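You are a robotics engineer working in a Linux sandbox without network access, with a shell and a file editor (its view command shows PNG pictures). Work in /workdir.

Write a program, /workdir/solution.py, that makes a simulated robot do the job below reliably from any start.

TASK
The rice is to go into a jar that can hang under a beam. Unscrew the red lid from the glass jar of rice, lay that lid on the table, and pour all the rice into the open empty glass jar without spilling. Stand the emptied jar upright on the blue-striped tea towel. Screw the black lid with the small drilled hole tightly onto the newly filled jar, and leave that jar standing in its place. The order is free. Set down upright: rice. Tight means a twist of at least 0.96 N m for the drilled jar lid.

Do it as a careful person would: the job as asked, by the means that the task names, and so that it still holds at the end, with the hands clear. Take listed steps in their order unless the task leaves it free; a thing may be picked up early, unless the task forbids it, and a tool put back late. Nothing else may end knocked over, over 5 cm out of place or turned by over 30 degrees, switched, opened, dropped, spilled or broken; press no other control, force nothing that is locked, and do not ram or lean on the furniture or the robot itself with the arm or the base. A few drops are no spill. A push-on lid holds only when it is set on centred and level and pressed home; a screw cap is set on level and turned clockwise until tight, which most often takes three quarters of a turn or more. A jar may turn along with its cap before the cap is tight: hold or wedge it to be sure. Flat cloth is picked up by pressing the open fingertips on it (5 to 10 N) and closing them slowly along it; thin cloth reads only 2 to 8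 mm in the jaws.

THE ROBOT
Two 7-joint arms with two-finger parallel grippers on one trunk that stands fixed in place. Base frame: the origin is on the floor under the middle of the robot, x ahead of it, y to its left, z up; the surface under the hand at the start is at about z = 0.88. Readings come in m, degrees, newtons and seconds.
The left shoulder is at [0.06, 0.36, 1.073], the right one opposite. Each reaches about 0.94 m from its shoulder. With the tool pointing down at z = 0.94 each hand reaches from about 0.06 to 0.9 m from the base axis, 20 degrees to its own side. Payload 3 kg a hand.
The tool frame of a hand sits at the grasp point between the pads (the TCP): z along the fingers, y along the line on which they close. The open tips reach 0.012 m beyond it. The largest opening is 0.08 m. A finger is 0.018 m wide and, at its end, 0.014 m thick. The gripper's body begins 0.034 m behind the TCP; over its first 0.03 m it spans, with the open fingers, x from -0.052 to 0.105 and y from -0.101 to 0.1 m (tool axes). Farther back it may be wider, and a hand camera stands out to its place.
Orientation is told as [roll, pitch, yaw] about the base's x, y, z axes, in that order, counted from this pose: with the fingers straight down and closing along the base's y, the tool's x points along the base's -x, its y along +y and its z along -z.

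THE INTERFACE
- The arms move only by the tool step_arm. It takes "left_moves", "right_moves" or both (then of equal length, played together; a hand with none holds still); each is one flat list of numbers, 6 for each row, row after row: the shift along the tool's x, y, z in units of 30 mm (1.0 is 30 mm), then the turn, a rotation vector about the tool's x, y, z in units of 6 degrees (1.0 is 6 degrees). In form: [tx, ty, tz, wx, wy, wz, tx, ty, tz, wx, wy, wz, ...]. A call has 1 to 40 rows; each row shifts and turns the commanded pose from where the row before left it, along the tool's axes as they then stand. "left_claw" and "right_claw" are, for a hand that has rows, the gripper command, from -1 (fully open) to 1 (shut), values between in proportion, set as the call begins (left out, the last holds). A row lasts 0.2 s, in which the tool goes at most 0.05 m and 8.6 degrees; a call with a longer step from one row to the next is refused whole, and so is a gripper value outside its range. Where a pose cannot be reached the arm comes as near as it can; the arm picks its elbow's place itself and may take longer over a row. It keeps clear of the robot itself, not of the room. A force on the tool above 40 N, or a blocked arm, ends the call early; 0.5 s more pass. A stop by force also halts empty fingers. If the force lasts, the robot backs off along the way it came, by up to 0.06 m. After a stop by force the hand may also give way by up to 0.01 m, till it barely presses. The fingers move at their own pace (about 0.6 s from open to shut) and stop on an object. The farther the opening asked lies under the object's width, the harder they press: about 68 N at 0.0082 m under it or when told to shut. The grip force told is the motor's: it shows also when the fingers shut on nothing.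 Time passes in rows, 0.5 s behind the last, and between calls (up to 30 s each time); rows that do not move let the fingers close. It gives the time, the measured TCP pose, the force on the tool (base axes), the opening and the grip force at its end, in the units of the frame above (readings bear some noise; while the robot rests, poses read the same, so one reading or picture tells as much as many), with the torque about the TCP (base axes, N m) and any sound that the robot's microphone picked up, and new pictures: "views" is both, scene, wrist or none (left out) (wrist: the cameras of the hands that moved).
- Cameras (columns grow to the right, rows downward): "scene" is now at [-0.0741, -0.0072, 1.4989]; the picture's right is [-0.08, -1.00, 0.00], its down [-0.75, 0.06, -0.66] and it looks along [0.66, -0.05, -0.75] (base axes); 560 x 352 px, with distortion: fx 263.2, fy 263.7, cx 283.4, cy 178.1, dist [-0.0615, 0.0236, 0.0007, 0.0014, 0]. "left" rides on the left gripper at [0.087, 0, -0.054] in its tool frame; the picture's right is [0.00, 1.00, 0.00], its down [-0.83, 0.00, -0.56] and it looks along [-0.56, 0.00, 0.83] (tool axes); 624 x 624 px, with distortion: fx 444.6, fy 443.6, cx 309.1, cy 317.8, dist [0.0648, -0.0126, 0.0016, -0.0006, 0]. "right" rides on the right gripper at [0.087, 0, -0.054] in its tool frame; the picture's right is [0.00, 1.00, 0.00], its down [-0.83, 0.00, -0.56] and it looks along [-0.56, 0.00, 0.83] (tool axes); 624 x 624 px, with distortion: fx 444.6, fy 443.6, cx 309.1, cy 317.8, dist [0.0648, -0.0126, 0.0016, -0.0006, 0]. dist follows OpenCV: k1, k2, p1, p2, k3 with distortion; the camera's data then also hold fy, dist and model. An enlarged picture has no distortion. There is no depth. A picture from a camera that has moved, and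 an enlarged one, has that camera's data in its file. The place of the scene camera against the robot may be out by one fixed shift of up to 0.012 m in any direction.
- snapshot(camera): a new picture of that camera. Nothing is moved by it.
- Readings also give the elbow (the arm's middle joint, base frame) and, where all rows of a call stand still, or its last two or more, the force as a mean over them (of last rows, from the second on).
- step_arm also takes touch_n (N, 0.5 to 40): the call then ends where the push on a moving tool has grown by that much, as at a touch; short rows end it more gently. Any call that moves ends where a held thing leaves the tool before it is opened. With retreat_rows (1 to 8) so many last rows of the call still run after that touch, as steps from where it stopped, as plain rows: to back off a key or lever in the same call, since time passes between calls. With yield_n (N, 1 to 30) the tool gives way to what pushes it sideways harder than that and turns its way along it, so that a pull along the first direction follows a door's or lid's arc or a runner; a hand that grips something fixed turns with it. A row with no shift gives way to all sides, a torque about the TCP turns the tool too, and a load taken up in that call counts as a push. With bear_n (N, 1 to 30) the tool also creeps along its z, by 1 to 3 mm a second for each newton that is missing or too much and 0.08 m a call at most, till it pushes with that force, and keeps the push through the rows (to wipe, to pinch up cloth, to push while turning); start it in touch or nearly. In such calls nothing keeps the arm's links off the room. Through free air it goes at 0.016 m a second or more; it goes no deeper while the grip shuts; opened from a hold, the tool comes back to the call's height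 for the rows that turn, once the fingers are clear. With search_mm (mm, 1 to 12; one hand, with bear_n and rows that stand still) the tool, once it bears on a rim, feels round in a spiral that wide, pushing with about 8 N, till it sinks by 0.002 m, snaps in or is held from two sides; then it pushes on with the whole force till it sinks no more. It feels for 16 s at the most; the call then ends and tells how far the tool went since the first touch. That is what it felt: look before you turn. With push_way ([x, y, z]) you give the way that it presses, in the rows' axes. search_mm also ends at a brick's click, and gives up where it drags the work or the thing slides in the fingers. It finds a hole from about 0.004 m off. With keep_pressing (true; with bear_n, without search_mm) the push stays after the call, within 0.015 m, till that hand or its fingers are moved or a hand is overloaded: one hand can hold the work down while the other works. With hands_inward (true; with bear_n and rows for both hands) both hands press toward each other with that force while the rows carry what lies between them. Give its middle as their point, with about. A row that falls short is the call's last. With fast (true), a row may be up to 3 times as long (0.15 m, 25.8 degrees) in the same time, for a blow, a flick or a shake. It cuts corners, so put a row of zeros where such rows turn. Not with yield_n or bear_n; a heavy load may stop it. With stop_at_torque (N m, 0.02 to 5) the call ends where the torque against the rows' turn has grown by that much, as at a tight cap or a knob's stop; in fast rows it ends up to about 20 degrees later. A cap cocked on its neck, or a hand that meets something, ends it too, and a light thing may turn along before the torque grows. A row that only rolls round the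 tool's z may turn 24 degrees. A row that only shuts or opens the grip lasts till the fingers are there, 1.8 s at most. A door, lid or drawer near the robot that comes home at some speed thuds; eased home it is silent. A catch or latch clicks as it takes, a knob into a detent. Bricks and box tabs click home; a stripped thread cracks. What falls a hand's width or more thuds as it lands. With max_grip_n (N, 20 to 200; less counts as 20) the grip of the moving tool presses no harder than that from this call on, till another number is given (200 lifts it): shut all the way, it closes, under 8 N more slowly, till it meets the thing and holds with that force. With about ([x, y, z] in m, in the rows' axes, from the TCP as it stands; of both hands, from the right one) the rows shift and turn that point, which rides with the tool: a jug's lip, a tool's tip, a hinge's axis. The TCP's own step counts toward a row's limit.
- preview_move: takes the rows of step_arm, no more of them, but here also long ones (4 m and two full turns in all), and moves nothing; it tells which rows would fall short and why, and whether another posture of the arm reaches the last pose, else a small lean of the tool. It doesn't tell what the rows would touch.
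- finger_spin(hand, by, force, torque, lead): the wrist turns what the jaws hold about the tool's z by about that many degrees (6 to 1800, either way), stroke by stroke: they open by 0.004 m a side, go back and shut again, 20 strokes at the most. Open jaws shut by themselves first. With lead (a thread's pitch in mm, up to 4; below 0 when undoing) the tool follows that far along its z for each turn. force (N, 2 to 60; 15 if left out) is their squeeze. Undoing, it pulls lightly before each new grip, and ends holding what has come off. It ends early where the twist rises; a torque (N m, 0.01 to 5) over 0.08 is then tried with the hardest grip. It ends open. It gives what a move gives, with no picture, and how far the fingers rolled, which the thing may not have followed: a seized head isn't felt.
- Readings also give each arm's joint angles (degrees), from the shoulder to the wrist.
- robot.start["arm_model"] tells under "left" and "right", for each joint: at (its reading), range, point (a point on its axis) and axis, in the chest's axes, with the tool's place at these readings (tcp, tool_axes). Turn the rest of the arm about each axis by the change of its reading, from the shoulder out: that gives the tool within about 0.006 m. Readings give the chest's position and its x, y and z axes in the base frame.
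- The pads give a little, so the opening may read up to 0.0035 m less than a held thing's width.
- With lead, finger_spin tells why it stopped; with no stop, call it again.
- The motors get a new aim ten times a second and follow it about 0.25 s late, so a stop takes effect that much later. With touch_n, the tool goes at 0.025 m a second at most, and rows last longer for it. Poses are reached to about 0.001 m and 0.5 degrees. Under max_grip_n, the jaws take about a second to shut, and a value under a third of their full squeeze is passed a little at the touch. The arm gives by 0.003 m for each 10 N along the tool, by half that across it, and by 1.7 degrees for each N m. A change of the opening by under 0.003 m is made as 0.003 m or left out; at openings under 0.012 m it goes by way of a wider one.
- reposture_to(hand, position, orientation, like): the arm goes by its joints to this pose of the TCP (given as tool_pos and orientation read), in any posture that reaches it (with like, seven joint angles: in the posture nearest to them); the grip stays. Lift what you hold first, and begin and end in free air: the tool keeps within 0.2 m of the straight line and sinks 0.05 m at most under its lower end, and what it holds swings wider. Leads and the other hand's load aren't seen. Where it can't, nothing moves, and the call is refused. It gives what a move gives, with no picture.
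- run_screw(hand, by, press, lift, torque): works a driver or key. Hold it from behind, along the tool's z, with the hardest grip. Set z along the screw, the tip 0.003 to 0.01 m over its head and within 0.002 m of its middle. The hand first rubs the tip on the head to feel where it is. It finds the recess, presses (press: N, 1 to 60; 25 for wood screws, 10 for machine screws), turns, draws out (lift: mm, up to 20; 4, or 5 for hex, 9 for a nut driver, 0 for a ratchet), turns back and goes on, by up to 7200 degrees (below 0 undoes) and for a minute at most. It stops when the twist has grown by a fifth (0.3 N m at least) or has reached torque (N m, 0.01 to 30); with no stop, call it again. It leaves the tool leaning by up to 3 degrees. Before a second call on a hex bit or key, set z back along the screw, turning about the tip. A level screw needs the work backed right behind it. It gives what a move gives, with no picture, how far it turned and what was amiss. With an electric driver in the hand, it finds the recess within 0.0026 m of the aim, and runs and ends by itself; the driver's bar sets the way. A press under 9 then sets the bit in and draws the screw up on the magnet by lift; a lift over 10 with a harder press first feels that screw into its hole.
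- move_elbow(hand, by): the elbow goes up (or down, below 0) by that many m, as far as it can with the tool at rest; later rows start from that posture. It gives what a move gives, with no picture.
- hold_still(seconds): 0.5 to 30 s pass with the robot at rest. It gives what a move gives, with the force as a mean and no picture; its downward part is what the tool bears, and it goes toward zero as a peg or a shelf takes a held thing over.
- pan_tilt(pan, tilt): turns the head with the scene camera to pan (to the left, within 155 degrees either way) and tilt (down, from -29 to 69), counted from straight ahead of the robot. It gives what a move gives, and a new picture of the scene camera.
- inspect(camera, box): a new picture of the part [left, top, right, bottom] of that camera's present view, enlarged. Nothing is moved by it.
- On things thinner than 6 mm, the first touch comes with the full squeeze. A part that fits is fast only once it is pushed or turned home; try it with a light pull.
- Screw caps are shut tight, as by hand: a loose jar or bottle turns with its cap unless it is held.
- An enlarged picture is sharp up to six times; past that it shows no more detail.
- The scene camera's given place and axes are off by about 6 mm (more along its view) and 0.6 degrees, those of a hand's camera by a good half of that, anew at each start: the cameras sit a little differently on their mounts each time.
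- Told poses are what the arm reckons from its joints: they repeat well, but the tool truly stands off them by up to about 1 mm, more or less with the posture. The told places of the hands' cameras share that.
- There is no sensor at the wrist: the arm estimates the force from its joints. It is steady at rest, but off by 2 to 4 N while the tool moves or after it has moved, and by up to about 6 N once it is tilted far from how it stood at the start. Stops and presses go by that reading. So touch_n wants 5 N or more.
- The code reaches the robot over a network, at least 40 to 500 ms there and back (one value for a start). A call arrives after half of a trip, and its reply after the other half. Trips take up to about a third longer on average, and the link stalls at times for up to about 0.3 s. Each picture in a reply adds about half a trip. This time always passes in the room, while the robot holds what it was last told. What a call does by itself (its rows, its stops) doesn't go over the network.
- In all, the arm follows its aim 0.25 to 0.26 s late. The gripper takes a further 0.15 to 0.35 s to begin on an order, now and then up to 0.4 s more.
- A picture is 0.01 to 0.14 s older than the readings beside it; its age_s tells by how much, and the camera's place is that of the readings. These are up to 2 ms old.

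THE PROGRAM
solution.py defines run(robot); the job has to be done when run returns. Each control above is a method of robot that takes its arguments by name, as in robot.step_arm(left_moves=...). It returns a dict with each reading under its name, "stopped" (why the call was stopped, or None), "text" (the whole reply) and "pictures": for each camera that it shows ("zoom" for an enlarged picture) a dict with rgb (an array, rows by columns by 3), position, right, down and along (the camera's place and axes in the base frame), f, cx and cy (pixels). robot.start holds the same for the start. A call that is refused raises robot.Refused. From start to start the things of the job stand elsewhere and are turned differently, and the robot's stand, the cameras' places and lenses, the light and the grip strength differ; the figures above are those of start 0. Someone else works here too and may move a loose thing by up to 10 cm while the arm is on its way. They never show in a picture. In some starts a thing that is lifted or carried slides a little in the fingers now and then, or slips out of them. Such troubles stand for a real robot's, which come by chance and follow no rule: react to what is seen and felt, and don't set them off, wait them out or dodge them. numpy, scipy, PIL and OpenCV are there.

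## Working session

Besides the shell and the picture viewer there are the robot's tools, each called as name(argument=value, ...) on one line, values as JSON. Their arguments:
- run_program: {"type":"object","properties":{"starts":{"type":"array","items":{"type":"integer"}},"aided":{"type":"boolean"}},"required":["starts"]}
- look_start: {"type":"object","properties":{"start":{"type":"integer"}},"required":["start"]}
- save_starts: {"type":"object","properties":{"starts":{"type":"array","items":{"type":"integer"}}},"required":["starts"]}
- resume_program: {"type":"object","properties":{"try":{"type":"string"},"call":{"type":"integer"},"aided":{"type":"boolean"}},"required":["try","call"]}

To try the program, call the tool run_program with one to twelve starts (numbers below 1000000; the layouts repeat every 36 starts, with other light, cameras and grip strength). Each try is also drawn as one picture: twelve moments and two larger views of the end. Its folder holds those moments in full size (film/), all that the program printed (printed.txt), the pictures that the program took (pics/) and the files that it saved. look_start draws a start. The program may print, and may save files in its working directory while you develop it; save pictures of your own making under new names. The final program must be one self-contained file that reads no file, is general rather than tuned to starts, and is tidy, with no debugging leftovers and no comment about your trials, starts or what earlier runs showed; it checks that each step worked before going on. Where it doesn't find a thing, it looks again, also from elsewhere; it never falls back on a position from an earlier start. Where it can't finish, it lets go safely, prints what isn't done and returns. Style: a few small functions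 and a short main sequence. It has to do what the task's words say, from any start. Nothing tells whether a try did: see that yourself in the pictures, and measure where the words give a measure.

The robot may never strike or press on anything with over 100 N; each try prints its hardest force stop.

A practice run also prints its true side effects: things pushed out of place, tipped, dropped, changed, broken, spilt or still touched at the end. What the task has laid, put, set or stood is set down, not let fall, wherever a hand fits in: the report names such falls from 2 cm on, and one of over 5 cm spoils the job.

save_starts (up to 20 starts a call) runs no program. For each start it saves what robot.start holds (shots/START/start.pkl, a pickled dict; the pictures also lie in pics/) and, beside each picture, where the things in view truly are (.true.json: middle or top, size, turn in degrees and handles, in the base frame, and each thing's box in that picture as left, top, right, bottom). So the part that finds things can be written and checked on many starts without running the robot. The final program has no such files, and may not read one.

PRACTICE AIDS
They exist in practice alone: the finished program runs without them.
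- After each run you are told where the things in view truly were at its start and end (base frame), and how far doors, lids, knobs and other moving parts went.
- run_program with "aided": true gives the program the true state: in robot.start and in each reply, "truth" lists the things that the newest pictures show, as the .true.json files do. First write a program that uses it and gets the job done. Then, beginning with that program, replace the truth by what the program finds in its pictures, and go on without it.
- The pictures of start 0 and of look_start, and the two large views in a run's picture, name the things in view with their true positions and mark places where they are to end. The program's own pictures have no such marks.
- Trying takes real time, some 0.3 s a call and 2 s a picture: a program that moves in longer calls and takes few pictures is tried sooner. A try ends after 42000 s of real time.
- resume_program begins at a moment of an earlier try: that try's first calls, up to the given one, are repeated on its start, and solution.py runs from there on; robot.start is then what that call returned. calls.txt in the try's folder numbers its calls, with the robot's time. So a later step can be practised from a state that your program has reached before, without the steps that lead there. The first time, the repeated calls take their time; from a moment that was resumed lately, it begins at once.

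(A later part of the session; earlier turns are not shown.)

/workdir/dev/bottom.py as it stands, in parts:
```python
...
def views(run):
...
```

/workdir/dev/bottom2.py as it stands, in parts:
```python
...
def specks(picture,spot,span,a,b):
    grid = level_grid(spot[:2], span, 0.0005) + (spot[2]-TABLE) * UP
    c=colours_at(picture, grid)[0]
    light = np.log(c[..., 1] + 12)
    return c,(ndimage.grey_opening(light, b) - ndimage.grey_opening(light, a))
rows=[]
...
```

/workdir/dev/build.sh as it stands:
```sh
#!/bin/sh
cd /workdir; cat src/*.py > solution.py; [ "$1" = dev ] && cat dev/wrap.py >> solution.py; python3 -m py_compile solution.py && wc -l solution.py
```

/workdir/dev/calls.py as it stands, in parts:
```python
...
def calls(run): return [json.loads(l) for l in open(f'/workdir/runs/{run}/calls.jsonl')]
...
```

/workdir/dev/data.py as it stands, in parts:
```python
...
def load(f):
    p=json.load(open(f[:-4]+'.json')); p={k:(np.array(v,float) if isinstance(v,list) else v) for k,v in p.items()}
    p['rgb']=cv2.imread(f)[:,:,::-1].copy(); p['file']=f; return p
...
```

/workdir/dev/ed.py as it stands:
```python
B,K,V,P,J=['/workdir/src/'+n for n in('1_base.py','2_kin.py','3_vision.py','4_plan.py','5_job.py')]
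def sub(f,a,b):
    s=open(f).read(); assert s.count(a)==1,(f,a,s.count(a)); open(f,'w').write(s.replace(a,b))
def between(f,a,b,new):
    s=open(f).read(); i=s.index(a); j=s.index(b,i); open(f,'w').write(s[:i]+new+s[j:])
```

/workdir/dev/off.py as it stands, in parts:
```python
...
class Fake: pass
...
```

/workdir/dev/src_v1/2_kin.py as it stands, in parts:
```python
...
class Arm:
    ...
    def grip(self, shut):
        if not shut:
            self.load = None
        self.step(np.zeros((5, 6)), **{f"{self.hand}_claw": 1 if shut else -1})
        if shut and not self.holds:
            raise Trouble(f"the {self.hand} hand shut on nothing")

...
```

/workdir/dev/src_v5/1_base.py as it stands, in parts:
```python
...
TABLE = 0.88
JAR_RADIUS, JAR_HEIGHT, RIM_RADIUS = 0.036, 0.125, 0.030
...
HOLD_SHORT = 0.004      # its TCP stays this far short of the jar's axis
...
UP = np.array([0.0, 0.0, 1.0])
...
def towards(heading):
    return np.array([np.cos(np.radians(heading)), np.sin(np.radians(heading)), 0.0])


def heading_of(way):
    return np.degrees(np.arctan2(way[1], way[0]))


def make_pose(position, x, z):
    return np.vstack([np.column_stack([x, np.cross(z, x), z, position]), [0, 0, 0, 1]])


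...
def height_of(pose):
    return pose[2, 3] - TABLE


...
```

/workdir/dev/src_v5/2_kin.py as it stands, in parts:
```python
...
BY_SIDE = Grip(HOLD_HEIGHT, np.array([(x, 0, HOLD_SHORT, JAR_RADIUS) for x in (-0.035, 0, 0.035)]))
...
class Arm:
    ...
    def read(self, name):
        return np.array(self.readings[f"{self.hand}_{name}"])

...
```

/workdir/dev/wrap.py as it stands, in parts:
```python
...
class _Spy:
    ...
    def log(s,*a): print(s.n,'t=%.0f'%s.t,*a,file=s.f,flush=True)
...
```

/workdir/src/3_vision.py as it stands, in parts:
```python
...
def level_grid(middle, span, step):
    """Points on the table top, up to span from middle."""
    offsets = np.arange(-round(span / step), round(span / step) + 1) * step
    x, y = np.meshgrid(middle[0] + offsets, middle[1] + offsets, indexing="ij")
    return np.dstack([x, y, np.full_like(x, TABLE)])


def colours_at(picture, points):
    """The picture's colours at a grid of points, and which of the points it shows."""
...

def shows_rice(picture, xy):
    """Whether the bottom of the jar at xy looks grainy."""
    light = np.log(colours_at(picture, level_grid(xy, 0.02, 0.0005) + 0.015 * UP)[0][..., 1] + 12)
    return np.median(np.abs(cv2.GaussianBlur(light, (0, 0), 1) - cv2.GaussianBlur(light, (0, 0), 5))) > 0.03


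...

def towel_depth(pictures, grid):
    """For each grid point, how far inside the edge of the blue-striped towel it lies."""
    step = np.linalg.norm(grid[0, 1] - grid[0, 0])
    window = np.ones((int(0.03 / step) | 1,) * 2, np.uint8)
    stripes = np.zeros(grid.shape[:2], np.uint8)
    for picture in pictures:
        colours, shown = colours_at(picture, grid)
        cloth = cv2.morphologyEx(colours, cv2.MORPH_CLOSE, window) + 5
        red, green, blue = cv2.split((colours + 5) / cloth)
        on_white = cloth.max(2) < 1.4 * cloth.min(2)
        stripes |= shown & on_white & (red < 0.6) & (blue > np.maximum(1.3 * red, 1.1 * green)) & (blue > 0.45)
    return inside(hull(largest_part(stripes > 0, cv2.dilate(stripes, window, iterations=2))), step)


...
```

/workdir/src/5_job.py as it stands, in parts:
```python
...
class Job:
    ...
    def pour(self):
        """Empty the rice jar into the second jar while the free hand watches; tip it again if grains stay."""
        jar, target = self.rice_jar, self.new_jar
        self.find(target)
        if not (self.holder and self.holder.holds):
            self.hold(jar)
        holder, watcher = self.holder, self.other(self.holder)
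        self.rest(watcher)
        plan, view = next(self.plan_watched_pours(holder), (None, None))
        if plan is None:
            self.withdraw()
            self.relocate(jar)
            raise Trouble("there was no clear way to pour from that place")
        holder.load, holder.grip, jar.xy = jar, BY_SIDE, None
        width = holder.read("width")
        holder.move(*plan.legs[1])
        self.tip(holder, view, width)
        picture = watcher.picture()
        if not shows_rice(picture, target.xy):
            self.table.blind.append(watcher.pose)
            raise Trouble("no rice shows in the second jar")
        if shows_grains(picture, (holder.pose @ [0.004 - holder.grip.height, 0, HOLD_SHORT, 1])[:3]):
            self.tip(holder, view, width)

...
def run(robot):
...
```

View /workdir/dev/v.png

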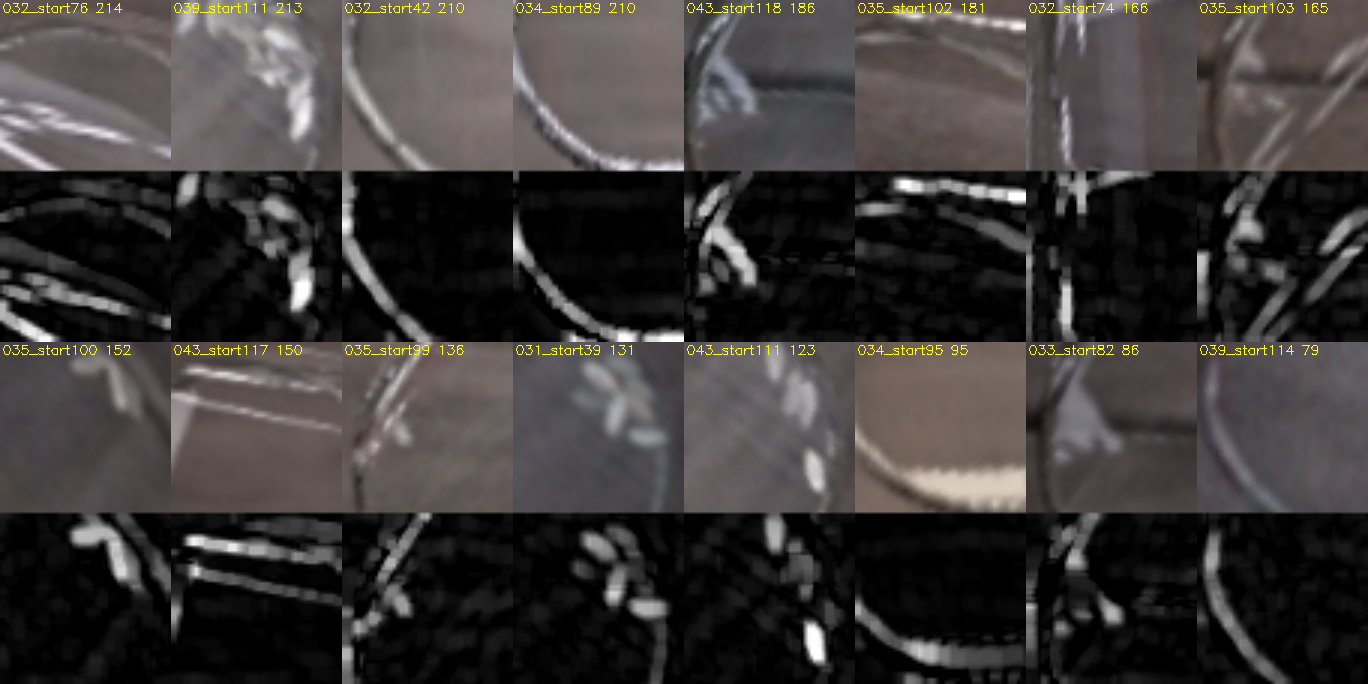

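```bash
cd /workdir; python3 - <<'E'
s=open('dev/bottom2.py').read().split("        c,sp=specks(p,b,.014")[0]
s+='''        rows.append((run[5:],{(a,bb,t):int((specks(p,b,.014,a,bb)[1]>t).sum()) for a in(9,11) for bb in(4,5) for t in(.2,.25,.3)}))
pos=('039_start111','043_start111','031_start39','035_start100')
for k in rows[0][1]:
    print(k,[r[1][k] for r in rows if r[0] in pos],sorted([r[1][k] for r in rows if r[0] not in pos])[::-1][:12])
'''
exec(s)
E
```

```text
(9, 4, 0.2) [191, 213, 261, 160] [268, 249, 247, 234, 226, 195, 190, 184, 182, 172, 154, 131]
(9, 4, 0.25) [152, 180, 210, 147] [168, 165, 155, 146, 145, 134, 133, 115, 113, 113, 106, 86]
(9, 4, 0.3) [103, 139, 163, 117] [138, 118, 93, 89, 80, 79, 77, 72, 71, 55, 47, 41]
(9, 5, 0.2) [128, 189, 177, 132] [156, 154, 137, 136, 122, 107, 105, 96, 87, 73, 70, 60]
(9, 5, 0.25) [71, 156, 116, 123] [124, 120, 81, 81, 77, 57, 51, 41, 34, 30, 29, 27]
(9, 5, 0.3) [45, 97, 101, 97] [104, 57, 55, 51, 45, 25, 25, 23, 18, 18, 18, 15]
(11, 4, 0.2) [222, 270, 371, 273] [381, 346, 323, 319, 286, 286, 282, 265, 263, 242, 228, 214]
(11, 4, 0.25) [181, 219, 281, 228] [271, 212, 207, 203, 197, 190, 189, 181, 176, 168, 156, 151]
(11, 4, 0.3) [157, 180, 213, 183] [158, 153, 140, 136, 134, 131, 124, 98, 97, 94, 90, 84]
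(11, 5, 0.2) [198, 233, 298, 241] [327, 248, 228, 216, 202, 188, 185, 160, 148, 143, 142, 138]
(11, 5, 0.25) [128, 189, 198, 200] [195, 164, 162, 148, 144, 141, 137, 120, 113, 102, 93, 79]
(11, 5, 0.3) [69, 148, 121, 151] [141, 119, 113, 99, 86, 85, 83, 79, 55, 41, 35, 29]
```

```bash
cd /workdir; python3 - <<'E'
exec(open('/workdir/dev/ed.py').read())
s=open(V).read()
i,j=s.index('def shows_rice('),s.index('def towel_depth(')
s=s[:i]+'''def light_on(picture, middle, height, span):
    """The brightness, on a log scale, of a small level square."""
    return np.log(colours_at(picture, level_grid(middle, span, 0.0005) + height * UP)[0][..., 1] + 12)


def shows_rice(picture, xy):
    """Whether the bottom of the jar at xy looks grainy."""
    light = light_on(picture, xy, 0.015, 0.02)
    return np.median(np.abs(cv2.GaussianBlur(light, (0, 0), 1) - cv2.GaussianBlur(light, (0, 0), 5))) > 0.03


def shows_grains(picture, arm, xy):
    """Whether specks like grains show in a side hand's jar, on the edge of the bottom that was tipped towards xy."""
    bottom = arm.pose @ make_pose([0.004 - arm.grip.height, 0, HOLD_SHORT], towards(0), UP)
    edge = bottom[:3, 3] + 0.022 * towards(heading_of(xy - bottom[:2, 3]))
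    light = light_on(picture, edge, height_of(bottom), 0.014)
    return np.sum(ndimage.grey_opening(light, 4) - ndimage.grey_opening(light, 9) > 0.3) > 90


def is_plain(picture, thing):
    """Whether a thing's top shows in one shade, as a lid's outside does but not its inside or an open jar."""
    on_top = np.linalg.norm(level_grid((0, 0), JAR_RADIUS, 0.0005)[..., :2], axis=-1) < JAR_RADIUS
    dark, light = np.percentile(light_on(picture, thing.xy, thing.top, JAR_RADIUS)[on_top], (2, 60))
    return light - dark < 0.56


'''+s[j:]
open(V,'w').write(s)
sub(V,'''    bottom = arm.pose @ make_pose([0.004 - arm.grip.height, 0, HOLD_SHORT], towards(0), UP)
    edge = bottom[:3, 3] + 0.022 * towards(heading_of(xy - bottom[:2, 3]))
    light = light_on(picture, edge, height_of(bottom), 0.014)
''','''    bottom = (arm.pose @ [0.004 - arm.grip.height, 0, HOLD_SHORT, 1])[:3]
    light = light_on(picture, bottom + 0.022 * towards(heading_of(xy - bottom[:2])), bottom[2] - TABLE, 0.014)
''')
sub(J,"if shows_grains(picture, (holder.pose @ [0.004 - holder.grip.height, 0, HOLD_SHORT, 1])[:3]):","if shows_grains(picture, holder, target.xy):")
E
dev/build.sh dev; python3 - <<'E'
exec(open('/workdir/dev/bottom.py').read().split("if __name__")[0])
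hit=[];n=0
for run in sorted(glob.glob('runs/0[34][0-9]*/calls.jsonl')):
    run=run[:-12]; log=open(run+'/log.txt').read()
    cam=[np.array((x.split()+[0])[:3],float)/1e3 for x in re.findall(r'camera_error \[(.*?)\]',log)]
    for s,pose in views(run):
        p=load(s['file']); p['position']=p['position']-s['pose'][:3,:3]@cam[-2:][s['hand']=='right']
        xy=np.array(s['truth']['jam jar']['centre'][:2]); a=Fake(); a.pose=pose; a.grip=BY_SIDE; n+=1
        if shows_grains(p,a,xy): hit.append(run)
        if not shows_rice(p,xy): print('no rice',run)
print(n,hit)
E
```

```text
1299 solution.py
57 ['runs/034_start89', 'runs/035_start100', 'runs/035_start102', 'runs/035_start103', 'runs/039_start111', 'runs/043_start111', 'runs/043_start118']
```

run_program(starts=[147,136,123,124,125,126], aided=true)

```text
start 147: the program ran to its end; ended at 443 s after 238 calls; force stops 0; side effects: none; picture: runs/044_start147/film.png
truly, at the start (base frame, m): rice jar middle [0.701, -0.281, 0.942], turned 102.0 degrees; jam jar middle [0.662, -0.106, 0.942], turned 85.0 degrees; tea towel middle [0.617, 0.404, 0.881], its own corners [[0.396, 0.366, 0.882], [0.566, 0.192, 0.881], [0.827, 0.441, 0.882], [0.657, 0.615, 0.882]], 100% lying open
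truly, at the end (base frame, m): rice jar middle [0.526, 0.362, 0.943], turned -139.0 degrees; jam jar middle [0.661, -0.106, 0.942], turned 83.0 degrees; tea towel middle [0.617, 0.404, 0.881], its own corners [[0.395, 0.366, 0.882], [0.566, 0.192, 0.881], [0.827, 0.441, 0.882], [0.657, 0.615, 0.882]], 100% lying open
truly, parts that move: drill driver chuck turns from 0 (shut) to 360 (open) degrees: 0 at the start, 0 to 0 on the way, 0 at the end; drill driver trigger slides from 0 (shut) to 9 (open) mm: -0 at the start, -0 to -0 on the way, -0 at the end; gear slider slides from 0 (shut) to 10 (open) mm: 0 at the start, 0 to 0 on the way, 0 at the end; drill driver direction switch slides from -4 (shut) to 4 (open) mm: 4 at the start, 4 to 4 on the way, 4 at the end; drill driver battery release turns from 0 (shut) to 10 (open) degrees: -0 at the start, -0 to -0 on the way, -0 at the end
Done.

start 136: the program ran to its end; ended at 555 s after 276 calls; force stops 0; side effects: none; picture: runs/044_start136/film.png
truly, at the start (base frame, m): rice jar middle [0.608, -0.266, 0.942], turned 58.0 degrees; jam jar middle [0.45, -0.067, 0.942], turned 101.0 degrees; tea towel middle [0.546, 0.404, 0.881], its own corners [[0.325, 0.366, 0.882], [0.495, 0.192, 0.881], [0.757, 0.441, 0.882], [0.587, 0.615, 0.882]], 100% lying open; jar lid middle [0.608, -0.266, 1.001], turned 58.0 degrees; drilled jar lid middle [0.354, 0.127, 0.885], turned -45.0 degrees
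truly, at the end (base frame, m): rice jar middle [0.51, 0.375, 0.943], turned 149.0 degrees; jam jar middle [0.45, -0.064, 0.943], turned 114.0 degrees; tea towel middle [0.546, 0.404, 0.881], its own corners [[0.325, 0.366, 0.882], [0.495, 0.192, 0.881], [0.757, 0.441, 0.882], [0.587, 0.615, 0.882]], 100% lying open
truly, parts that move: drill driver chuck turns from 0 (shut) to 360 (open) degrees: 0 at the start, 0 to 0 on the way, 0 at the end; drill driver trigger slides from 0 (shut) to 9 (open) mm: -0 at the start, -0 to -0 on the way, -0 at the end; gear slider slides from 0 (shut) to 10 (open) mm: 0 at the start, 0 to 0 on the way, 0 at the end; drill driver direction switch slides from -4 (shut) to 4 (open) mm: 4 at the start, 4 to 4 on the way, 4 at the end; drill driver battery release turns from 0 (shut) to 10 (open) degrees: -0 at the start, -0 to -0 on the way, -0 at the end
While setting the black lid on: the black lid does not sink over the neck.
While setting the black lid on: the black lid slipped out of the hand.
While setting the black lid on: there is no clear way to reach the black lid.
While setting the black lid on: there is no clear way to reach the black lid.
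While setting the black lid on: there is no clear way to reach the black lid.
Not done: setting the black lid on; tightening the black lid; leaving the filled jar in its place

start 123: the program ran to its end; ended at 662 s after 334 calls; force stops 0; side effects: none; picture: runs/044_start123/film.png
truly, at the start (base frame, m): rice jar middle [0.279, -0.243, 0.942], turned -14.0 degrees; jam jar middle [0.346, 0.009, 0.942], turned 88.0 degrees; tea towel middle [0.672, 0.249, 0.881], its own corners [[0.488, 0.379, 0.882], [0.486, 0.136, 0.881], [0.847, 0.127, 0.882], [0.85, 0.37, 0.882]], 100% lying open; drill driver chuck middle [0.613, -0.455, 1.098], turned to 0.0 degrees (shut 0.0, open 360.0); gear slider middle [0.564, -0.541, 1.133], slid to 0.0 (shut 0.0, open 0.01); drill driver direction switch middle [0.567, -0.526, 1.062], slid to 0.004 (shut -0.004, open 0.004); drill driver trigger middle [0.58, -0.513, 1.043], slid to -0.0 (shut 0.0, open 0.009); drill driver middle [0.56, -0.536, 1.017], turned 55.0 degrees; timber block middle [0.54, -0.16, 0.902], turned -86.0 degrees; jar lid middle [0.279, -0.243, 1.001], turned -14.0 degrees; cross screwdriver middle [0.67, -0.35, 0.895], turned -82.0 degrees; wood screw middle [0.546, -0.349, 0.887], turned 166.0 degrees; wood screw middle [0.8, -0.2, 0.914], turned -97.0 degrees; wood screw middle [0.557, -0.351, 0.887], turned -149.0 degrees; wood screw middle [0.514, -0.35, 0.887], turned 16.0 degrees; wood screw middle [0.528, -0.351, 0.887], turned -19.0 degrees
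truly, at the end (base frame, m): rice jar middle [0.635, 0.236, 0.943], turned 39.0 degrees; jam jar middle [0.347, 0.009, 0.942], turned 87.0 degrees; tea towel middle [0.672, 0.249, 0.881], its own corners [[0.488, 0.379, 0.882], [0.486, 0.136, 0.881], [0.847, 0.127, 0.882], [0.85, 0.37, 0.882]], 100% lying open; gear slider middle [0.564, -0.541, 1.133], slid to 0.0 (shut 0.0, open 0.01); drill driver direction switch middle [0.567, -0.526, 1.062], slid to 0.004 (shut -0.004, open 0.004); drill driver chuck middle [0.613, -0.455, 1.098], turned to 0.0 degrees (shut 0.0, open 360.0); drill driver middle [0.56, -0.536, 1.017], turned 55.0 degrees; drill driver trigger middle [0.58, -0.513, 1.043], slid to -0.0 (shut 0.0, open 0.009); battery pack middle [0.574, -0.523, 0.906], turned 53.0 degrees
truly, parts that move: drill driver chuck turns from 0 (shut) to 360 (open) degrees: 0 at the start, 0 to 0 on the way, 0 at the end; gear slider slides from 0 (shut) to 10 (open) mm: 0 at the start, 0 to 0 on the way, 0 at the end; drill driver direction switch slides from -4 (shut) to 4 (open) mm: 4 at the start, 4 to 4 on the way, 4 at the end; drill driver trigger slides from 0 (shut) to 9 (open) mm: -0 at the start, -0 to -0 on the way, -0 at the end; drill driver battery release turns from 0 (shut) to 10 (open) degrees: -0 at the start, -0 to -0 on the way, -0 at the end
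While unscrewing the red lid and laying it down: the rice jar slipped out of the hand.
While setting the black lid on: the black lid slipped out of the hand.
Done.

start 124: the program ran to its end; ended at 454 s after 246 calls; force stops 0; side effects: none; picture: runs/044_start124/film.png
truly, at the start (base frame, m): rice jar middle [0.215, -0.168, 0.942], turned -89.0 degrees; jam jar middle [0.425, -0.189, 0.942], turned -155.0 degrees; tea towel middle [0.672, 0.2, 0.881], its own corners [[0.488, 0.329, 0.882], [0.486, 0.086, 0.881], [0.847, 0.077, 0.882], [0.85, 0.32, 0.882]], 100% lying open; drill driver chuck middle [0.613, -0.505, 1.098], turned to 0.0 degrees (shut 0.0, open 360.0); gear slider middle [0.564, -0.59, 1.133], slid to 0.0 (shut 0.0, open 0.01); drill driver direction switch middle [0.568, -0.576, 1.062], slid to 0.004 (shut -0.004, open 0.004); drill driver trigger middle [0.58, -0.563, 1.043], slid to -0.0 (shut 0.0, open 0.009); drill driver middle [0.56, -0.586, 1.017], turned 55.0 degrees; jar lid middle [0.215, -0.168, 1.001], turned -89.0 degrees; wood screw middle [0.514, -0.399, 0.887], turned 16.0 degrees; wood screw middle [0.503, -0.4, 0.887], turned -29.0 degrees; timber block middle [0.54, -0.21, 0.902], turned -86.0 degrees; wood screw middle [0.529, -0.4, 0.887], turned -19.0 degrees; wood screw middle [0.547, -0.399, 0.887], turned 166.0 degrees; screw tin middle [0.53, -0.4, 0.888], turned -90.0 degrees; wood screw middle [0.557, -0.4, 0.887], turned -149.0 degrees
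truly, at the end (base frame, m): rice jar middle [0.641, 0.203, 0.943], turned 1.0 degrees; jam jar middle [0.424, -0.188, 0.942], turned -158.0 degrees; tea towel middle [0.672, 0.2, 0.881], its own corners [[0.488, 0.329, 0.882], [0.486, 0.086, 0.881], [0.847, 0.077, 0.882], [0.85, 0.32, 0.882]], 100% lying open; gear slider middle [0.564, -0.59, 1.133], slid to 0.0 (shut 0.0, open 0.01); drill driver chuck middle [0.613, -0.505, 1.098], turned to 0.0 degrees (shut 0.0, open 360.0); drill driver direction switch middle [0.568, -0.576, 1.062], slid to 0.004 (shut -0.004, open 0.004); drill driver middle [0.56, -0.586, 1.017], turned 55.0 degrees; drill driver trigger middle [0.58, -0.563, 1.043], slid to -0.0 (shut 0.0, open 0.009); battery pack middle [0.574, -0.573, 0.906], turned 53.0 degrees; drill driver battery release middle [0.602, -0.524, 0.91], turned to -0.0 degrees (shut 0.0, open 10.0)
truly, parts that move: drill driver chuck turns from 0 (shut) to 360 (open) degrees: 0 at the start, 0 to 0 on the way, 0 at the end; gear slider slides from 0 (shut) to 10 (open) mm: 0 at the start, 0 to 0 on the way, 0 at the end; drill driver direction switch slides from -4 (shut) to 4 (open) mm: 4 at the start, 4 to 4 on the way, 4 at the end; drill driver trigger slides from 0 (shut) to 9 (open) mm: -0 at the start, -0 to -0 on the way, -0 at the end; drill driver battery release turns from 0 (shut) to 10 (open) degrees: -0 at the start, -0 to -0 on the way, -0 at the end
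Done.

start 125: the program ran to its end; ended at 486 s after 259 calls; force stops 0; side effects: none; picture: runs/044_start125/film.png
truly, at the start (base frame, m): rice jar middle [0.403, -0.368, 0.942], turned -1.0 degrees; jam jar middle [0.34, 0.026, 0.942], turned 85.0 degrees; tea towel middle [0.672, 0.2, 0.881], its own corners [[0.488, 0.329, 0.882], [0.486, 0.086, 0.881], [0.847, 0.077, 0.882], [0.85, 0.32, 0.882]], 100% lying open; jar lid middle [0.403, -0.368, 1.001], turned -1.0 degrees; drill driver chuck middle [0.613, -0.505, 1.098], turned to 0.0 degrees (shut 0.0, open 360.0); timber block middle [0.54, -0.21, 0.902], turned -86.0 degrees
truly, at the end (base frame, m): rice jar middle [0.582, 0.196, 0.943], turned -1.0 degrees; jam jar middle [0.341, 0.024, 0.942], turned 83.0 degrees; tea towel middle [0.672, 0.2, 0.881], its own corners [[0.488, 0.329, 0.882], [0.486, 0.086, 0.881], [0.847, 0.077, 0.882], [0.85, 0.32, 0.882]], 100% lying open; gear slider middle [0.564, -0.59, 1.133], slid to 0.0 (shut 0.0, open 0.01); drill driver chuck middle [0.613, -0.505, 1.098], turned to 0.0 degrees (shut 0.0, open 360.0); drill driver middle [0.56, -0.586, 1.017], turned 55.0 degrees; drill driver trigger middle [0.58, -0.563, 1.043], slid to -0.0 (shut 0.0, open 0.009); battery pack middle [0.574, -0.573, 0.906], turned 53.0 degrees
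truly, parts that move: drill driver chuck turns from 0 (shut) to 360 (open) degrees: 0 at the start, 0 to 0 on the way, 0 at the end; drill driver trigger slides from 0 (shut) to 9 (open) mm: -0 at the start, -0 to -0 on the way, -0 at the end; drill driver battery release turns from 0 (shut) to 10 (open) degrees: -0 at the start, -0 to -0 on the way, -0 at the end; gear slider slides from 0 (shut) to 10 (open) mm: 0 at the start, 0 to 0 on the way, 0 at the end; drill driver direction switch slides from -4 (shut) to 4 (open) mm: 4 at the start, 4 to 4 on the way, 4 at the end
Done.

start 126: the program ran to its end; ended at 528 s after 267 calls; force stops 0; side effects: none; picture: runs/044_start126/film.png
truly, at the start (base frame, m): rice jar middle [0.682, -0.052, 0.942], turned -68.0 degrees; jam jar middle [0.755, -0.273, 0.942], turned -151.0 degrees; tea towel middle [0.758, 0.334, 0.881], its own corners [[0.537, 0.295, 0.882], [0.707, 0.122, 0.881], [0.969, 0.371, 0.882], [0.799, 0.545, 0.882]], 100% lying open; jar lid middle [0.682, -0.052, 1.001], turned -68.0 degrees
truly, at the end (base frame, m): rice jar middle [0.671, 0.286, 0.943], turned -38.0 degrees; jam jar middle [0.749, -0.282, 0.948], turned -179.0 degrees; tea towel middle [0.758, 0.334, 0.881], its own corners [[0.537, 0.295, 0.882], [0.707, 0.122, 0.881], [0.969, 0.371, 0.882], [0.799, 0.545, 0.882]], 100% lying open
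truly, parts that move: drill driver chuck turns from 0 (shut) to 360 (open) degrees: 0 at the start, 0 to 0 on the way, 0 at the end
Done.
```

```bash
cd /workdir; grep -c hold_still runs/044_*/calls.txt; sed -n '/set_lid_on/,$p' runs/044_start136/log.txt | cut -c1-230 | head -70
```

```text
runs/044_start123/calls.txt:2
runs/044_start124/calls.txt:1
runs/044_start125/calls.txt:2
runs/044_start126/calls.txt:1
runs/044_start136/calls.txt:2
runs/044_start147/calls.txt:1
183 t=367 set_lid_on
183 t=367 is_capped second jar black lid
183 t=367 cap second jar black lid
189 t=382 pick right black lid 
190 t=382   look right black lid [0.3528 0.1273] shift 2.5 match 0.59 err [-1.2  0.3] tool [-0.2  1.2]
192 t=387    right {'touch_n': 8} [0.3526, 0.1274, 0.8933] F [0.5, -1.1, 1.6] Tz 0.32 -0.25 w 0.0802 g 0.0 
194 t=395    moved drilled jar lid [0.451, -0.067, 1.133] tilt 0  in right [-1 -1 12]
195 t=395   look right second jar [ 0.4492 -0.0675] shift 0.5 match 0.68 err [-0.8 -0.5] tool [0.8 0.4]
197 t=400    right {'touch_n': 6} [0.4492, -0.067, 1.017] F [-0.2, -1.5, 1.5] Tz 0.13 -0.3 w 0.0657 g 65.6 ight hand): the force on the tool changed by as much as was asked; the commanded pose now 
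199 t=403    right {'touch_n': 6} [0.4493, -0.0667, 1.0169] F [-1.6, -0.9, 2.0] Tz 0.13 -0.27 w 0.0657 g 65.1 ght hand): the force on the tool changed by as much as was asked; the commanded pose now l
200 t=420    moved jam jar [0.451, -0.064, 0.943] tilt 2  in right [ 1 -1 75]
200 t=420    right {'bear_n': 10, 'search_mm': 5} [0.4506, -0.0616, 1.0183] F [-2.3, -4.8, 9.8] Tz 0.0 -0.28 w 0.0657 g 65.8  lid -75.0 [0.451, -0.062, 1.006] jar 114.0
201 t=422   !! cap the black lid does not sink over the neck 
201 t=422   !! set_lid_on the black lid does not sink over the neck 
201 t=422 withdraw
201 t=422 carry right 
202 t=426 set_down right
203 t=432    right {'touch_n': 6} [0.4297, 0.1006, 0.8981] F [-0.1, -1.7, 1.7] Tz 0.19 -0.45 w 0.0657 g 65.4 ight hand): the force on the tool changed by as much as was asked; the commanded pose now 
209 t=444 set_lid_on
209 t=444 is_capped second jar black lid
209 t=444 cap second jar black lid
212 t=451 pick left black lid 
213 t=451   look left black lid [0.4302 0.0996] shift 1.1 match 0.66 err [ 0.2 -1.4] tool [-1.4  0.2]
215 t=456    left {'touch_n': 8} [0.4305, 0.0996, 0.8938] F [-0.8, -0.5, 1.6] Tz -0.3 -0.07 w 0.0802 g 0.1 
217 t=462    moved drilled jar lid [0.447, 0.014, 0.892] tilt 172 FREE (was [0.431, 0.101, 0.886])
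217 t=462    left {} [0.4405, 0.0075, 1.1449] F [1.5, 2.6, 0.7] Tz -0.15 -0.02 w 0.0034 g 0.1 eft hand): the held thing left the tool; the commanded pose is now the measured one
217 t=462   !! cap the black lid slipped out of the hand 
217 t=462   !! set_lid_on the black lid slipped out of the hand 
217 t=462 withdraw
218 t=465    moved drilled jar lid [0.448, 0.014, 0.885] tilt 180 FREE (was [0.447, 0.014, 0.892])
221 t=471 set_lid_on
221 t=471 is_capped second jar black lid
225 t=475 survey
225 t=475 withdraw
251 t=512   look left black lid [0.4477 0.013 ] shift 1.1 match 0.82 err [-0.3 -1. ] tool [-1.  -0.2]
253 t=514 turn_over black lid
253 t=514   !! turn_over there is no clear way to reach the black lid 
253 t=514   !! set_lid_on there is no clear way to reach the black lid 
253 t=514 withdraw
258 t=523 set_lid_on
258 t=523 is_capped second jar black lid
262 t=528 turn_over black lid
262 t=528   !! turn_over there is no clear way to reach the black lid 
262 t=528   !! set_lid_on there is no clear way to reach the black lid 
262 t=528 withdraw
267 t=539 set_lid_on
267 t=539 is_capped second jar black lid
271 t=544 turn_over black lid
271 t=544   !! turn_over there is no clear way to reach the black lid 
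271 t=544   !! set_lid_on there is no clear way to reach the black lid 
271 t=544 withdraw
```

```bash
cd /workdir; grep -n "jam jar\|shift second\|relocate\|put_back\|tighten\| pour" runs/044_start126/log.txt | cut -c1-200 | head -40;  sed -n '/tighten/,$p' runs/044_start126/log.txt | cut -c1-250 | tail -32
```

```text
19:80 t=124 relocate second jar
27:80 t=124 shift second jar  
32:88 t=168    moved jam jar [0.392, 0.111, 0.983] tilt 0  in right [ 0 -1 54]
55:136 t=273 pour
81:197 t=395 tighten
91:236 t=474    moved jam jar [0.39, 0.109, 0.943] tilt 0  in right [ 1 -4  4]
93:237 t=477    moved jam jar [0.392, 0.104, 0.942] tilt 0 FREE (was [0.39, 0.109, 0.943])
95:242 t=485 put_back
98:246 t=489 shift second jar  
103:254 t=508    moved jam jar [0.755, -0.274, 0.979] tilt 0  in right [ 0  0 55]
108:258 t=516    moved jam jar [0.752, -0.284, 0.948] tilt 12  in right [10  3 61]
110:259 t=518    moved jam jar [0.749, -0.282, 0.948] tilt 12 FREE (was [0.752, -0.284, 0.948])
197 t=395   plan_hold second jar [0.3906 0.1117] 24 [('right', 120, np.float64(11.0)), ('right', 120, np.float64(11.0))] 4s
203 t=406   look right second jar [0.3911 0.1132] shift 1.6 match 0.46 err [-0.9  2.2] tool [-0.   0.3]
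210 t=416   look left second jar [0.3931 0.1112] shift 2.8 match 0.73 err [1.1 0.2] tool [-0.4  1.1]
213 t=420   look left second jar [0.3936 0.1112] shift 0.5 match 0.75 err [1.6 0.2] tool [-0.6  1.5]
219 t=434    left {'bear_n': 8, 'stop_at_torque': 1.4} [0.3929, 0.1103, 1.0071] F [-6.4, -1.6, 7.3] Tz 0.13 -0.2 w 0.0666 g 68.2  lid -102.0 [0.393, 0.112, 1.003] jar -122.0
224 t=448    left {'bear_n': 8, 'stop_at_torque': 1.4} [0.3928, 0.1103, 1.0067] F [-6.8, 3.5, 6.6] Tz 0.26 -0.29 w 0.0675 g 67.6  lid -158.0 [0.393, 0.111, 1.002] jar -122.0
229 t=462    left {'bear_n': 8, 'stop_at_torque': 1.4} [0.3933, 0.1109, 1.0069] F [-5.1, 1.4, 1.5] Tz -0.41 0.17 w 0.068 g 67.4 eft hand): the torque grew by the amount asked; the commanded pose is now the measured one lid 172.0 [0.393, 0.112, 1.001]
229 t=462 withdraw
236 t=474    moved jam jar [0.39, 0.109, 0.943] tilt 0  in right [ 1 -4  4]
236 t=474    moved drilled jar lid [0.39, 0.109, 1.001] tilt 0  in right [59 -4  4]
237 t=477    moved jam jar [0.392, 0.104, 0.942] tilt 0 FREE (was [0.39, 0.109, 0.943])
237 t=477    moved drilled jar lid [0.392, 0.104, 1.001] tilt 0 FREE (was [0.39, 0.109, 1.001])
242 t=485 put_back
242 t=485 check second jar
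246 t=489   look right second jar [0.3916 0.1042] shift 7.3 match 0.73 err [-0.4  0.2] tool [-0.4  0. ]
246 t=489 shift second jar  
249 t=494 pick right second jar 
250 t=494   look right second jar [0.3916 0.1042] shift 0.0 match 0.71 err [-0.4  0.2] tool [-0.4  0. ]
252 t=499    right {'touch_n': 8} [0.392, 0.1042, 0.9977] F [0.1, 0.7, 1.6] Tz 0.18 0.12 w 0.08 g 0.0 
253 t=501 carry right 
254 t=508    moved jam jar [0.755, -0.274, 0.979] tilt 0  in right [ 0  0 55]
254 t=508    moved drilled jar lid [0.755, -0.275, 1.038] tilt 0  in right [ 1  0 -4]
254 t=508 set_down right
255 t=511    right {'touch_n': 6} [0.7553, -0.2741, 1.0085] F [-0.8, -0.5, -2.4] Tz 0.1 0.18 w 0.0696 g 68.1 ight hand): the force on the tool changed by as much as was asked; the commanded pose now 
257 t=514    right {'touch_n': 6} [0.7555, -0.2741, 1.0087] F [1.4, 0.3, -0.4] Tz -0.08 0.18 w 0.0696 g 68.4 ght hand): the force on the tool changed by as much as was asked; the commanded pose now l
258 t=516    moved jam jar [0.752, -0.284, 0.948] tilt 12  in right [10  3 61]
258 t=516    moved drilled jar lid [0.747, -0.295, 1.005] tilt 12  in right [21  8  4]
259 t=518    moved jam jar [0.749, -0.282, 0.948] tilt 12 FREE (was [0.752, -0.284, 0.948])
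259 t=518    moved drilled jar lid [0.743, -0.292, 1.005] tilt 12 FREE (was [0.747, -0.295, 1.005])
259 t=518 check second jar
263 t=522   look right second jar [ 0.745  -0.2916] shift 20.4 match 0.53 err [-4.  -9.6] tool [ 8.3 -6.3]
263 t=522 withdraw
```

View /workdir/runs/044_start126/film.png

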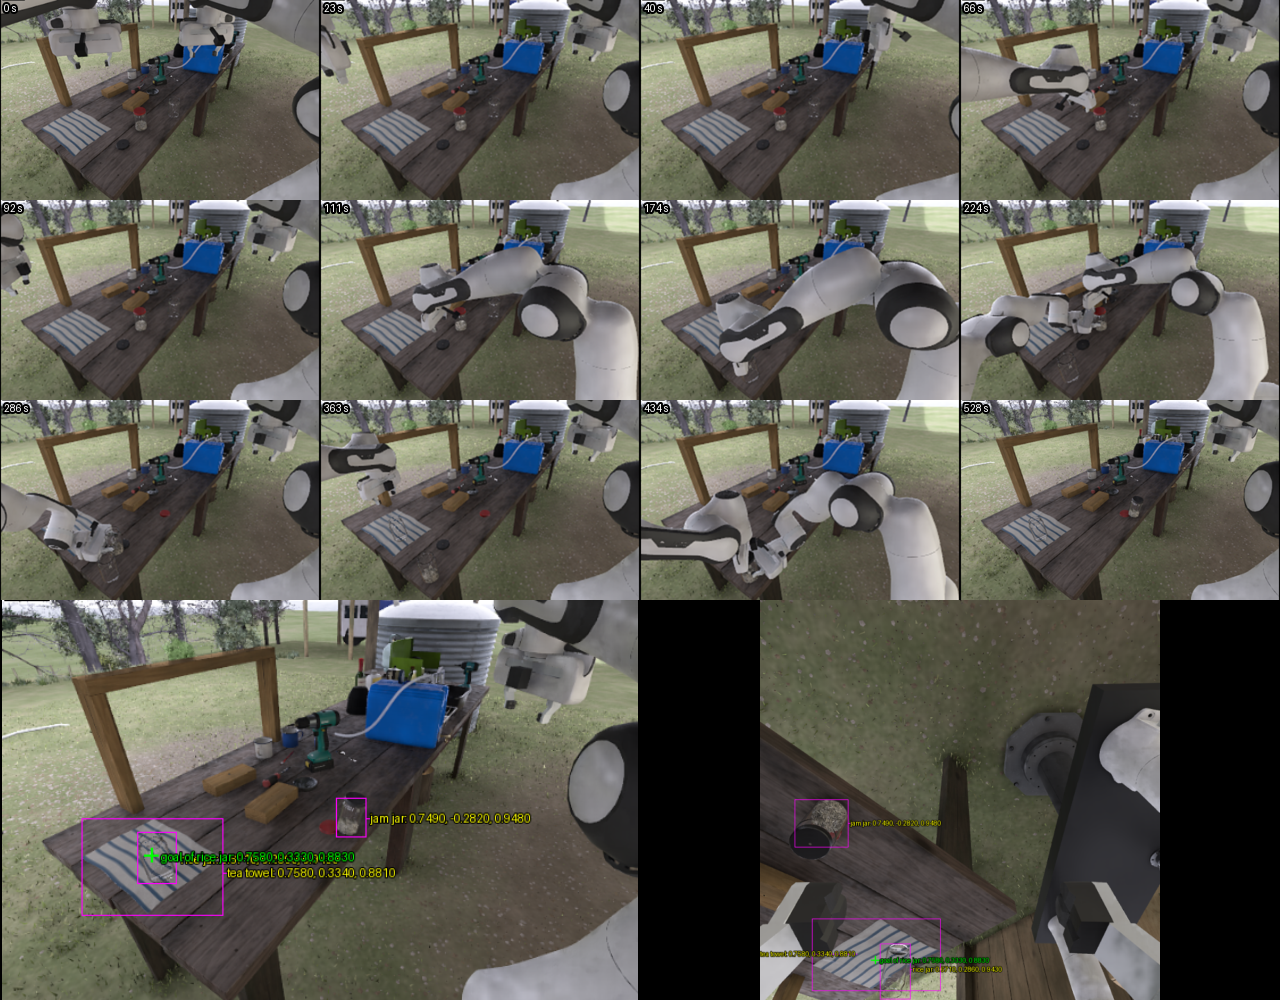

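```bash
cd /workdir; python3 - <<'E'
import json,glob,numpy as np
for f in sorted(glob.glob('runs/0[34]*/calls.jsonl')):
    C=[json.loads(l) for l in open(f)]; C=[c for c in C if 'left_orientation' in c]
    for i,c in enumerate(C):
        if 'search_mm' in c['args']:
            h='left' if 'left_moves' in c['args'] else 'right'; p=C[i-1]
            T=lambda c,n:next((t for t in c.get('truth',[]) if t['name']==n),{})
            print(f[5:17],'z %.4f->%.4f'%(p[h+'_tool_pos'][2],c[h+'_tool_pos'][2]),'dxy',np.round((np.subtract(c[h+'_tool_pos'],p[h+'_tool_pos'])*1e3)[:2],1),'dt %.0f'%(c['t']-p['t']),'lid',T(p,'drilled jar lid').get('centre'),T(c,'drilled jar lid').get('centre'),'jar',T(p,'jam jar').get('centre'),(c['stopped'] or 'None')[25:70])
            if '136' in f: print(c['text'][:700])
E
grep -h -A3 "look .* second jar" runs/0[34]*/log.txt | grep "touch_n': 6" | grep -o "1\.0[0-9]*\]" | sort | uniq -c | tr '\n' ' '
```

```text
030_start48/ z 1.0183->1.0120 dxy [ 4.6 -1.6] dt 14 lid [0.263, -0.202, 1.01] [0.267, -0.204, 1.004] jar [0.263, -0.2, 0.942] nd): it sank and bears again, or is held from
031_start51/ z 1.0168->1.0115 dxy [ 3.5 -6. ] dt 17 lid [0.345, 0.01, 1.009] [0.349, 0.004, 1.005] jar [0.346, 0.009, 0.943] 
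032_start72/ z 1.0174->1.0121 dxy [0.6 1.5] dt 17 lid [0.229, -0.086, 1.01] [0.229, -0.085, 1.005] jar [0.226, -0.087, 0.942] 
033_start65/ z 1.0178->1.0118 dxy [-3.5 -1.8] dt 4 lid [0.377, 0.032, 1.01] [0.374, 0.03, 1.005] jar [0.375, 0.03, 0.942] and): it sank and bears again, or is held fro
033_start83/ z 1.0187->1.0132 dxy [-3.6 -0.7] dt 6 lid [0.417, 0.037, 1.01] [0.414, 0.037, 1.005] jar [0.416, 0.036, 0.942] nd): it sank and bears again, or is held from
034_start86/ z 1.0172->1.0142 dxy [5.3 2.7] dt 17 lid [0.367, 0.075, 1.009] [0.372, 0.077, 1.006] jar [0.365, 0.074, 0.942] 
034_start94/ z 1.0185->1.0133 dxy [ 4.4 -0.3] dt 18 lid [0.25, -0.008, 1.01] [0.254, -0.008, 1.005] jar [0.249, -0.009, 0.942] 
034_start96/ z 1.0185->1.0129 dxy [-1.4 -3.7] dt 8 lid [0.333, 0.151, 1.01] [0.331, 0.148, 1.004] jar [0.333, 0.15, 0.942] and): it sank and bears again, or is held fro
035_start100 z 1.0192->1.0188 dxy [ 2.1 -4.7] dt 17 lid [0.451, -0.066, 1.01] [0.454, -0.071, 1.011] jar [0.45, -0.067, 0.942] 
035_start100 z 1.0075->1.0074 dxy [ 3.4 -3. ] dt 17 lid [0.46, -0.063, 1.011] [0.463, -0.066, 1.01] jar [0.455, -0.064, 0.943] 
035_start100 z 1.0081->1.0079 dxy [0.3 2.4] dt 17 lid [0.461, -0.062, 1.011] [0.461, -0.06, 1.011] jar [0.457, -0.063, 0.943] 
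035_start100 z 1.0072->1.0068 dxy [ 4.9 -2.1] dt 17 lid [0.464, -0.06, 1.011] [0.469, -0.063, 1.011] jar [0.46, -0.061, 0.943] 
035_start100 z 1.0080->1.0081 dxy [3.1 5.5] dt 17 lid [0.461, -0.063, 1.011] [0.464, -0.057, 1.011] jar [0.461, -0.061, 0.943] 
035_start104 z 1.0193->1.0137 dxy [2.8 1.9] dt 8 lid [0.251, -0.063, 1.01] [0.254, -0.061, 1.005] jar [0.252, -0.061, 0.942] and): it sank and bears again, or is held fro
035_start105 z 1.0187->1.0133 dxy [ 5.3 -1.6] dt 18 lid [0.399, -0.117, 1.01] [0.404, -0.118, 1.005] jar [0.4, -0.117, 0.942] 
036_start100 z 1.0182->1.0176 dxy [5.3 0.7] dt 17 lid [0.451, -0.067, 1.011] [0.457, -0.066, 1.011] jar [0.45, -0.067, 0.942] 
036_start100 z 1.0081->1.0079 dxy [4.1 5.2] dt 17 lid [0.454, -0.072, 1.011] [0.458, -0.067, 1.011] jar [0.45, -0.067, 0.943] 
036_start100 z 1.0076->1.0076 dxy [ 6.1 -1.4] dt 17 lid [0.451, -0.08, 1.011] [0.457, -0.081, 1.011] jar [0.447, -0.074, 0.943] 
043_start119 z 1.0191->1.0130 dxy [-4.9 -2. ] dt 10 lid [0.417, 0.036, 1.01] [0.412, 0.035, 1.005] jar [0.416, 0.036, 0.942] nd): it sank and bears again, or is held from
043_start120 z 1.0179->1.0120 dxy [-1.7  2.6] dt 6 lid [0.265, -0.2, 1.01] [0.263, -0.198, 1.005] jar [0.263, -0.2, 0.942] nd): it sank and bears again, or is held from
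044_start125 z 1.0186->1.0133 dxy [ 0.5 -2.8] dt 7 lid [0.341, 0.027, 1.01] [0.342, 0.025, 1.005] jar [0.34, 0.026, 0.942] and): it sank and bears again, or is held fro
044_start136 z 1.0169->1.0183 dxy [1.3 5.1] dt 17 lid [0.45, -0.067, 1.005] [0.451, -0.062, 1.006] jar [0.45, -0.067, 0.942] 
t: 420.3
left_tool_pos: [0.4828, 0.5564, 1.3405]
left_orientation: [0.2, -0.2, -89.8]
left_contact_force: [-0.1, 0.4, -0.1]
left_mean force: [0.14, 0.43, -0.53]
left_wrist_torque: [-0.18, -0.11, -0.28]
left_width: 0.0802
left_grip_force: 0.0
left_joint angles: [-23.3, -12.1, -1.4, 92.1, -0.1, 99.9, -114.6]
left_elbow: [0.072, 0.3676, 1.399]
right_tool_pos: [0.4506, -0.0616, 1.0183]
right_orientation: [-0.4, 0.3, 60.1]
right_contact_force: [-2.3, -4.8, 9.8]
right_mean force: [-0.3, -1.32, 8.45]
right_wrist_torque: [-0.38, -0.3, 0.0]
right_width: 0.0657
right_grip_force: 65.8
right_joint angles: [41.1, -5.8, -3.6, 133.6, -1.0, 52.3, -21.9]
right_elbow: [0.1011, -0.3309, 1.3959]
right joints al
      5 1.0113]       5 1.0114]       2 1.0115]       2 1.0116]       2 1.0117]       2 1.0118]       2 1.0122]       2 1.0124]       3 1.0125]       4 1.0126]       5 1.0127]       1 1.0128]       1 1.0129]       5 1.0131]       5 1.0132]       6 1.0133]       4 1.0134]       6 1.0135]       6 1.0136]       2 1.0137]       1 1.0138]       1 1.013]       1 1.0164]       1 1.0167]       1 1.0168]       1 1.0169]       2 1.0172]       2 1.0174]       2 1.0178]       1 1.0179]       2 1.017]       1 1.0181]       2 1.0182]       3 1.0183]       1 1.0184]       4 1.0185]       1 1.0186]       4 1.0187]       3 1.0188]       1 1.0189]       1 1.0191]       2 1.0192]       1 1.0193]       1 1.0194]       6 1.0] 
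```

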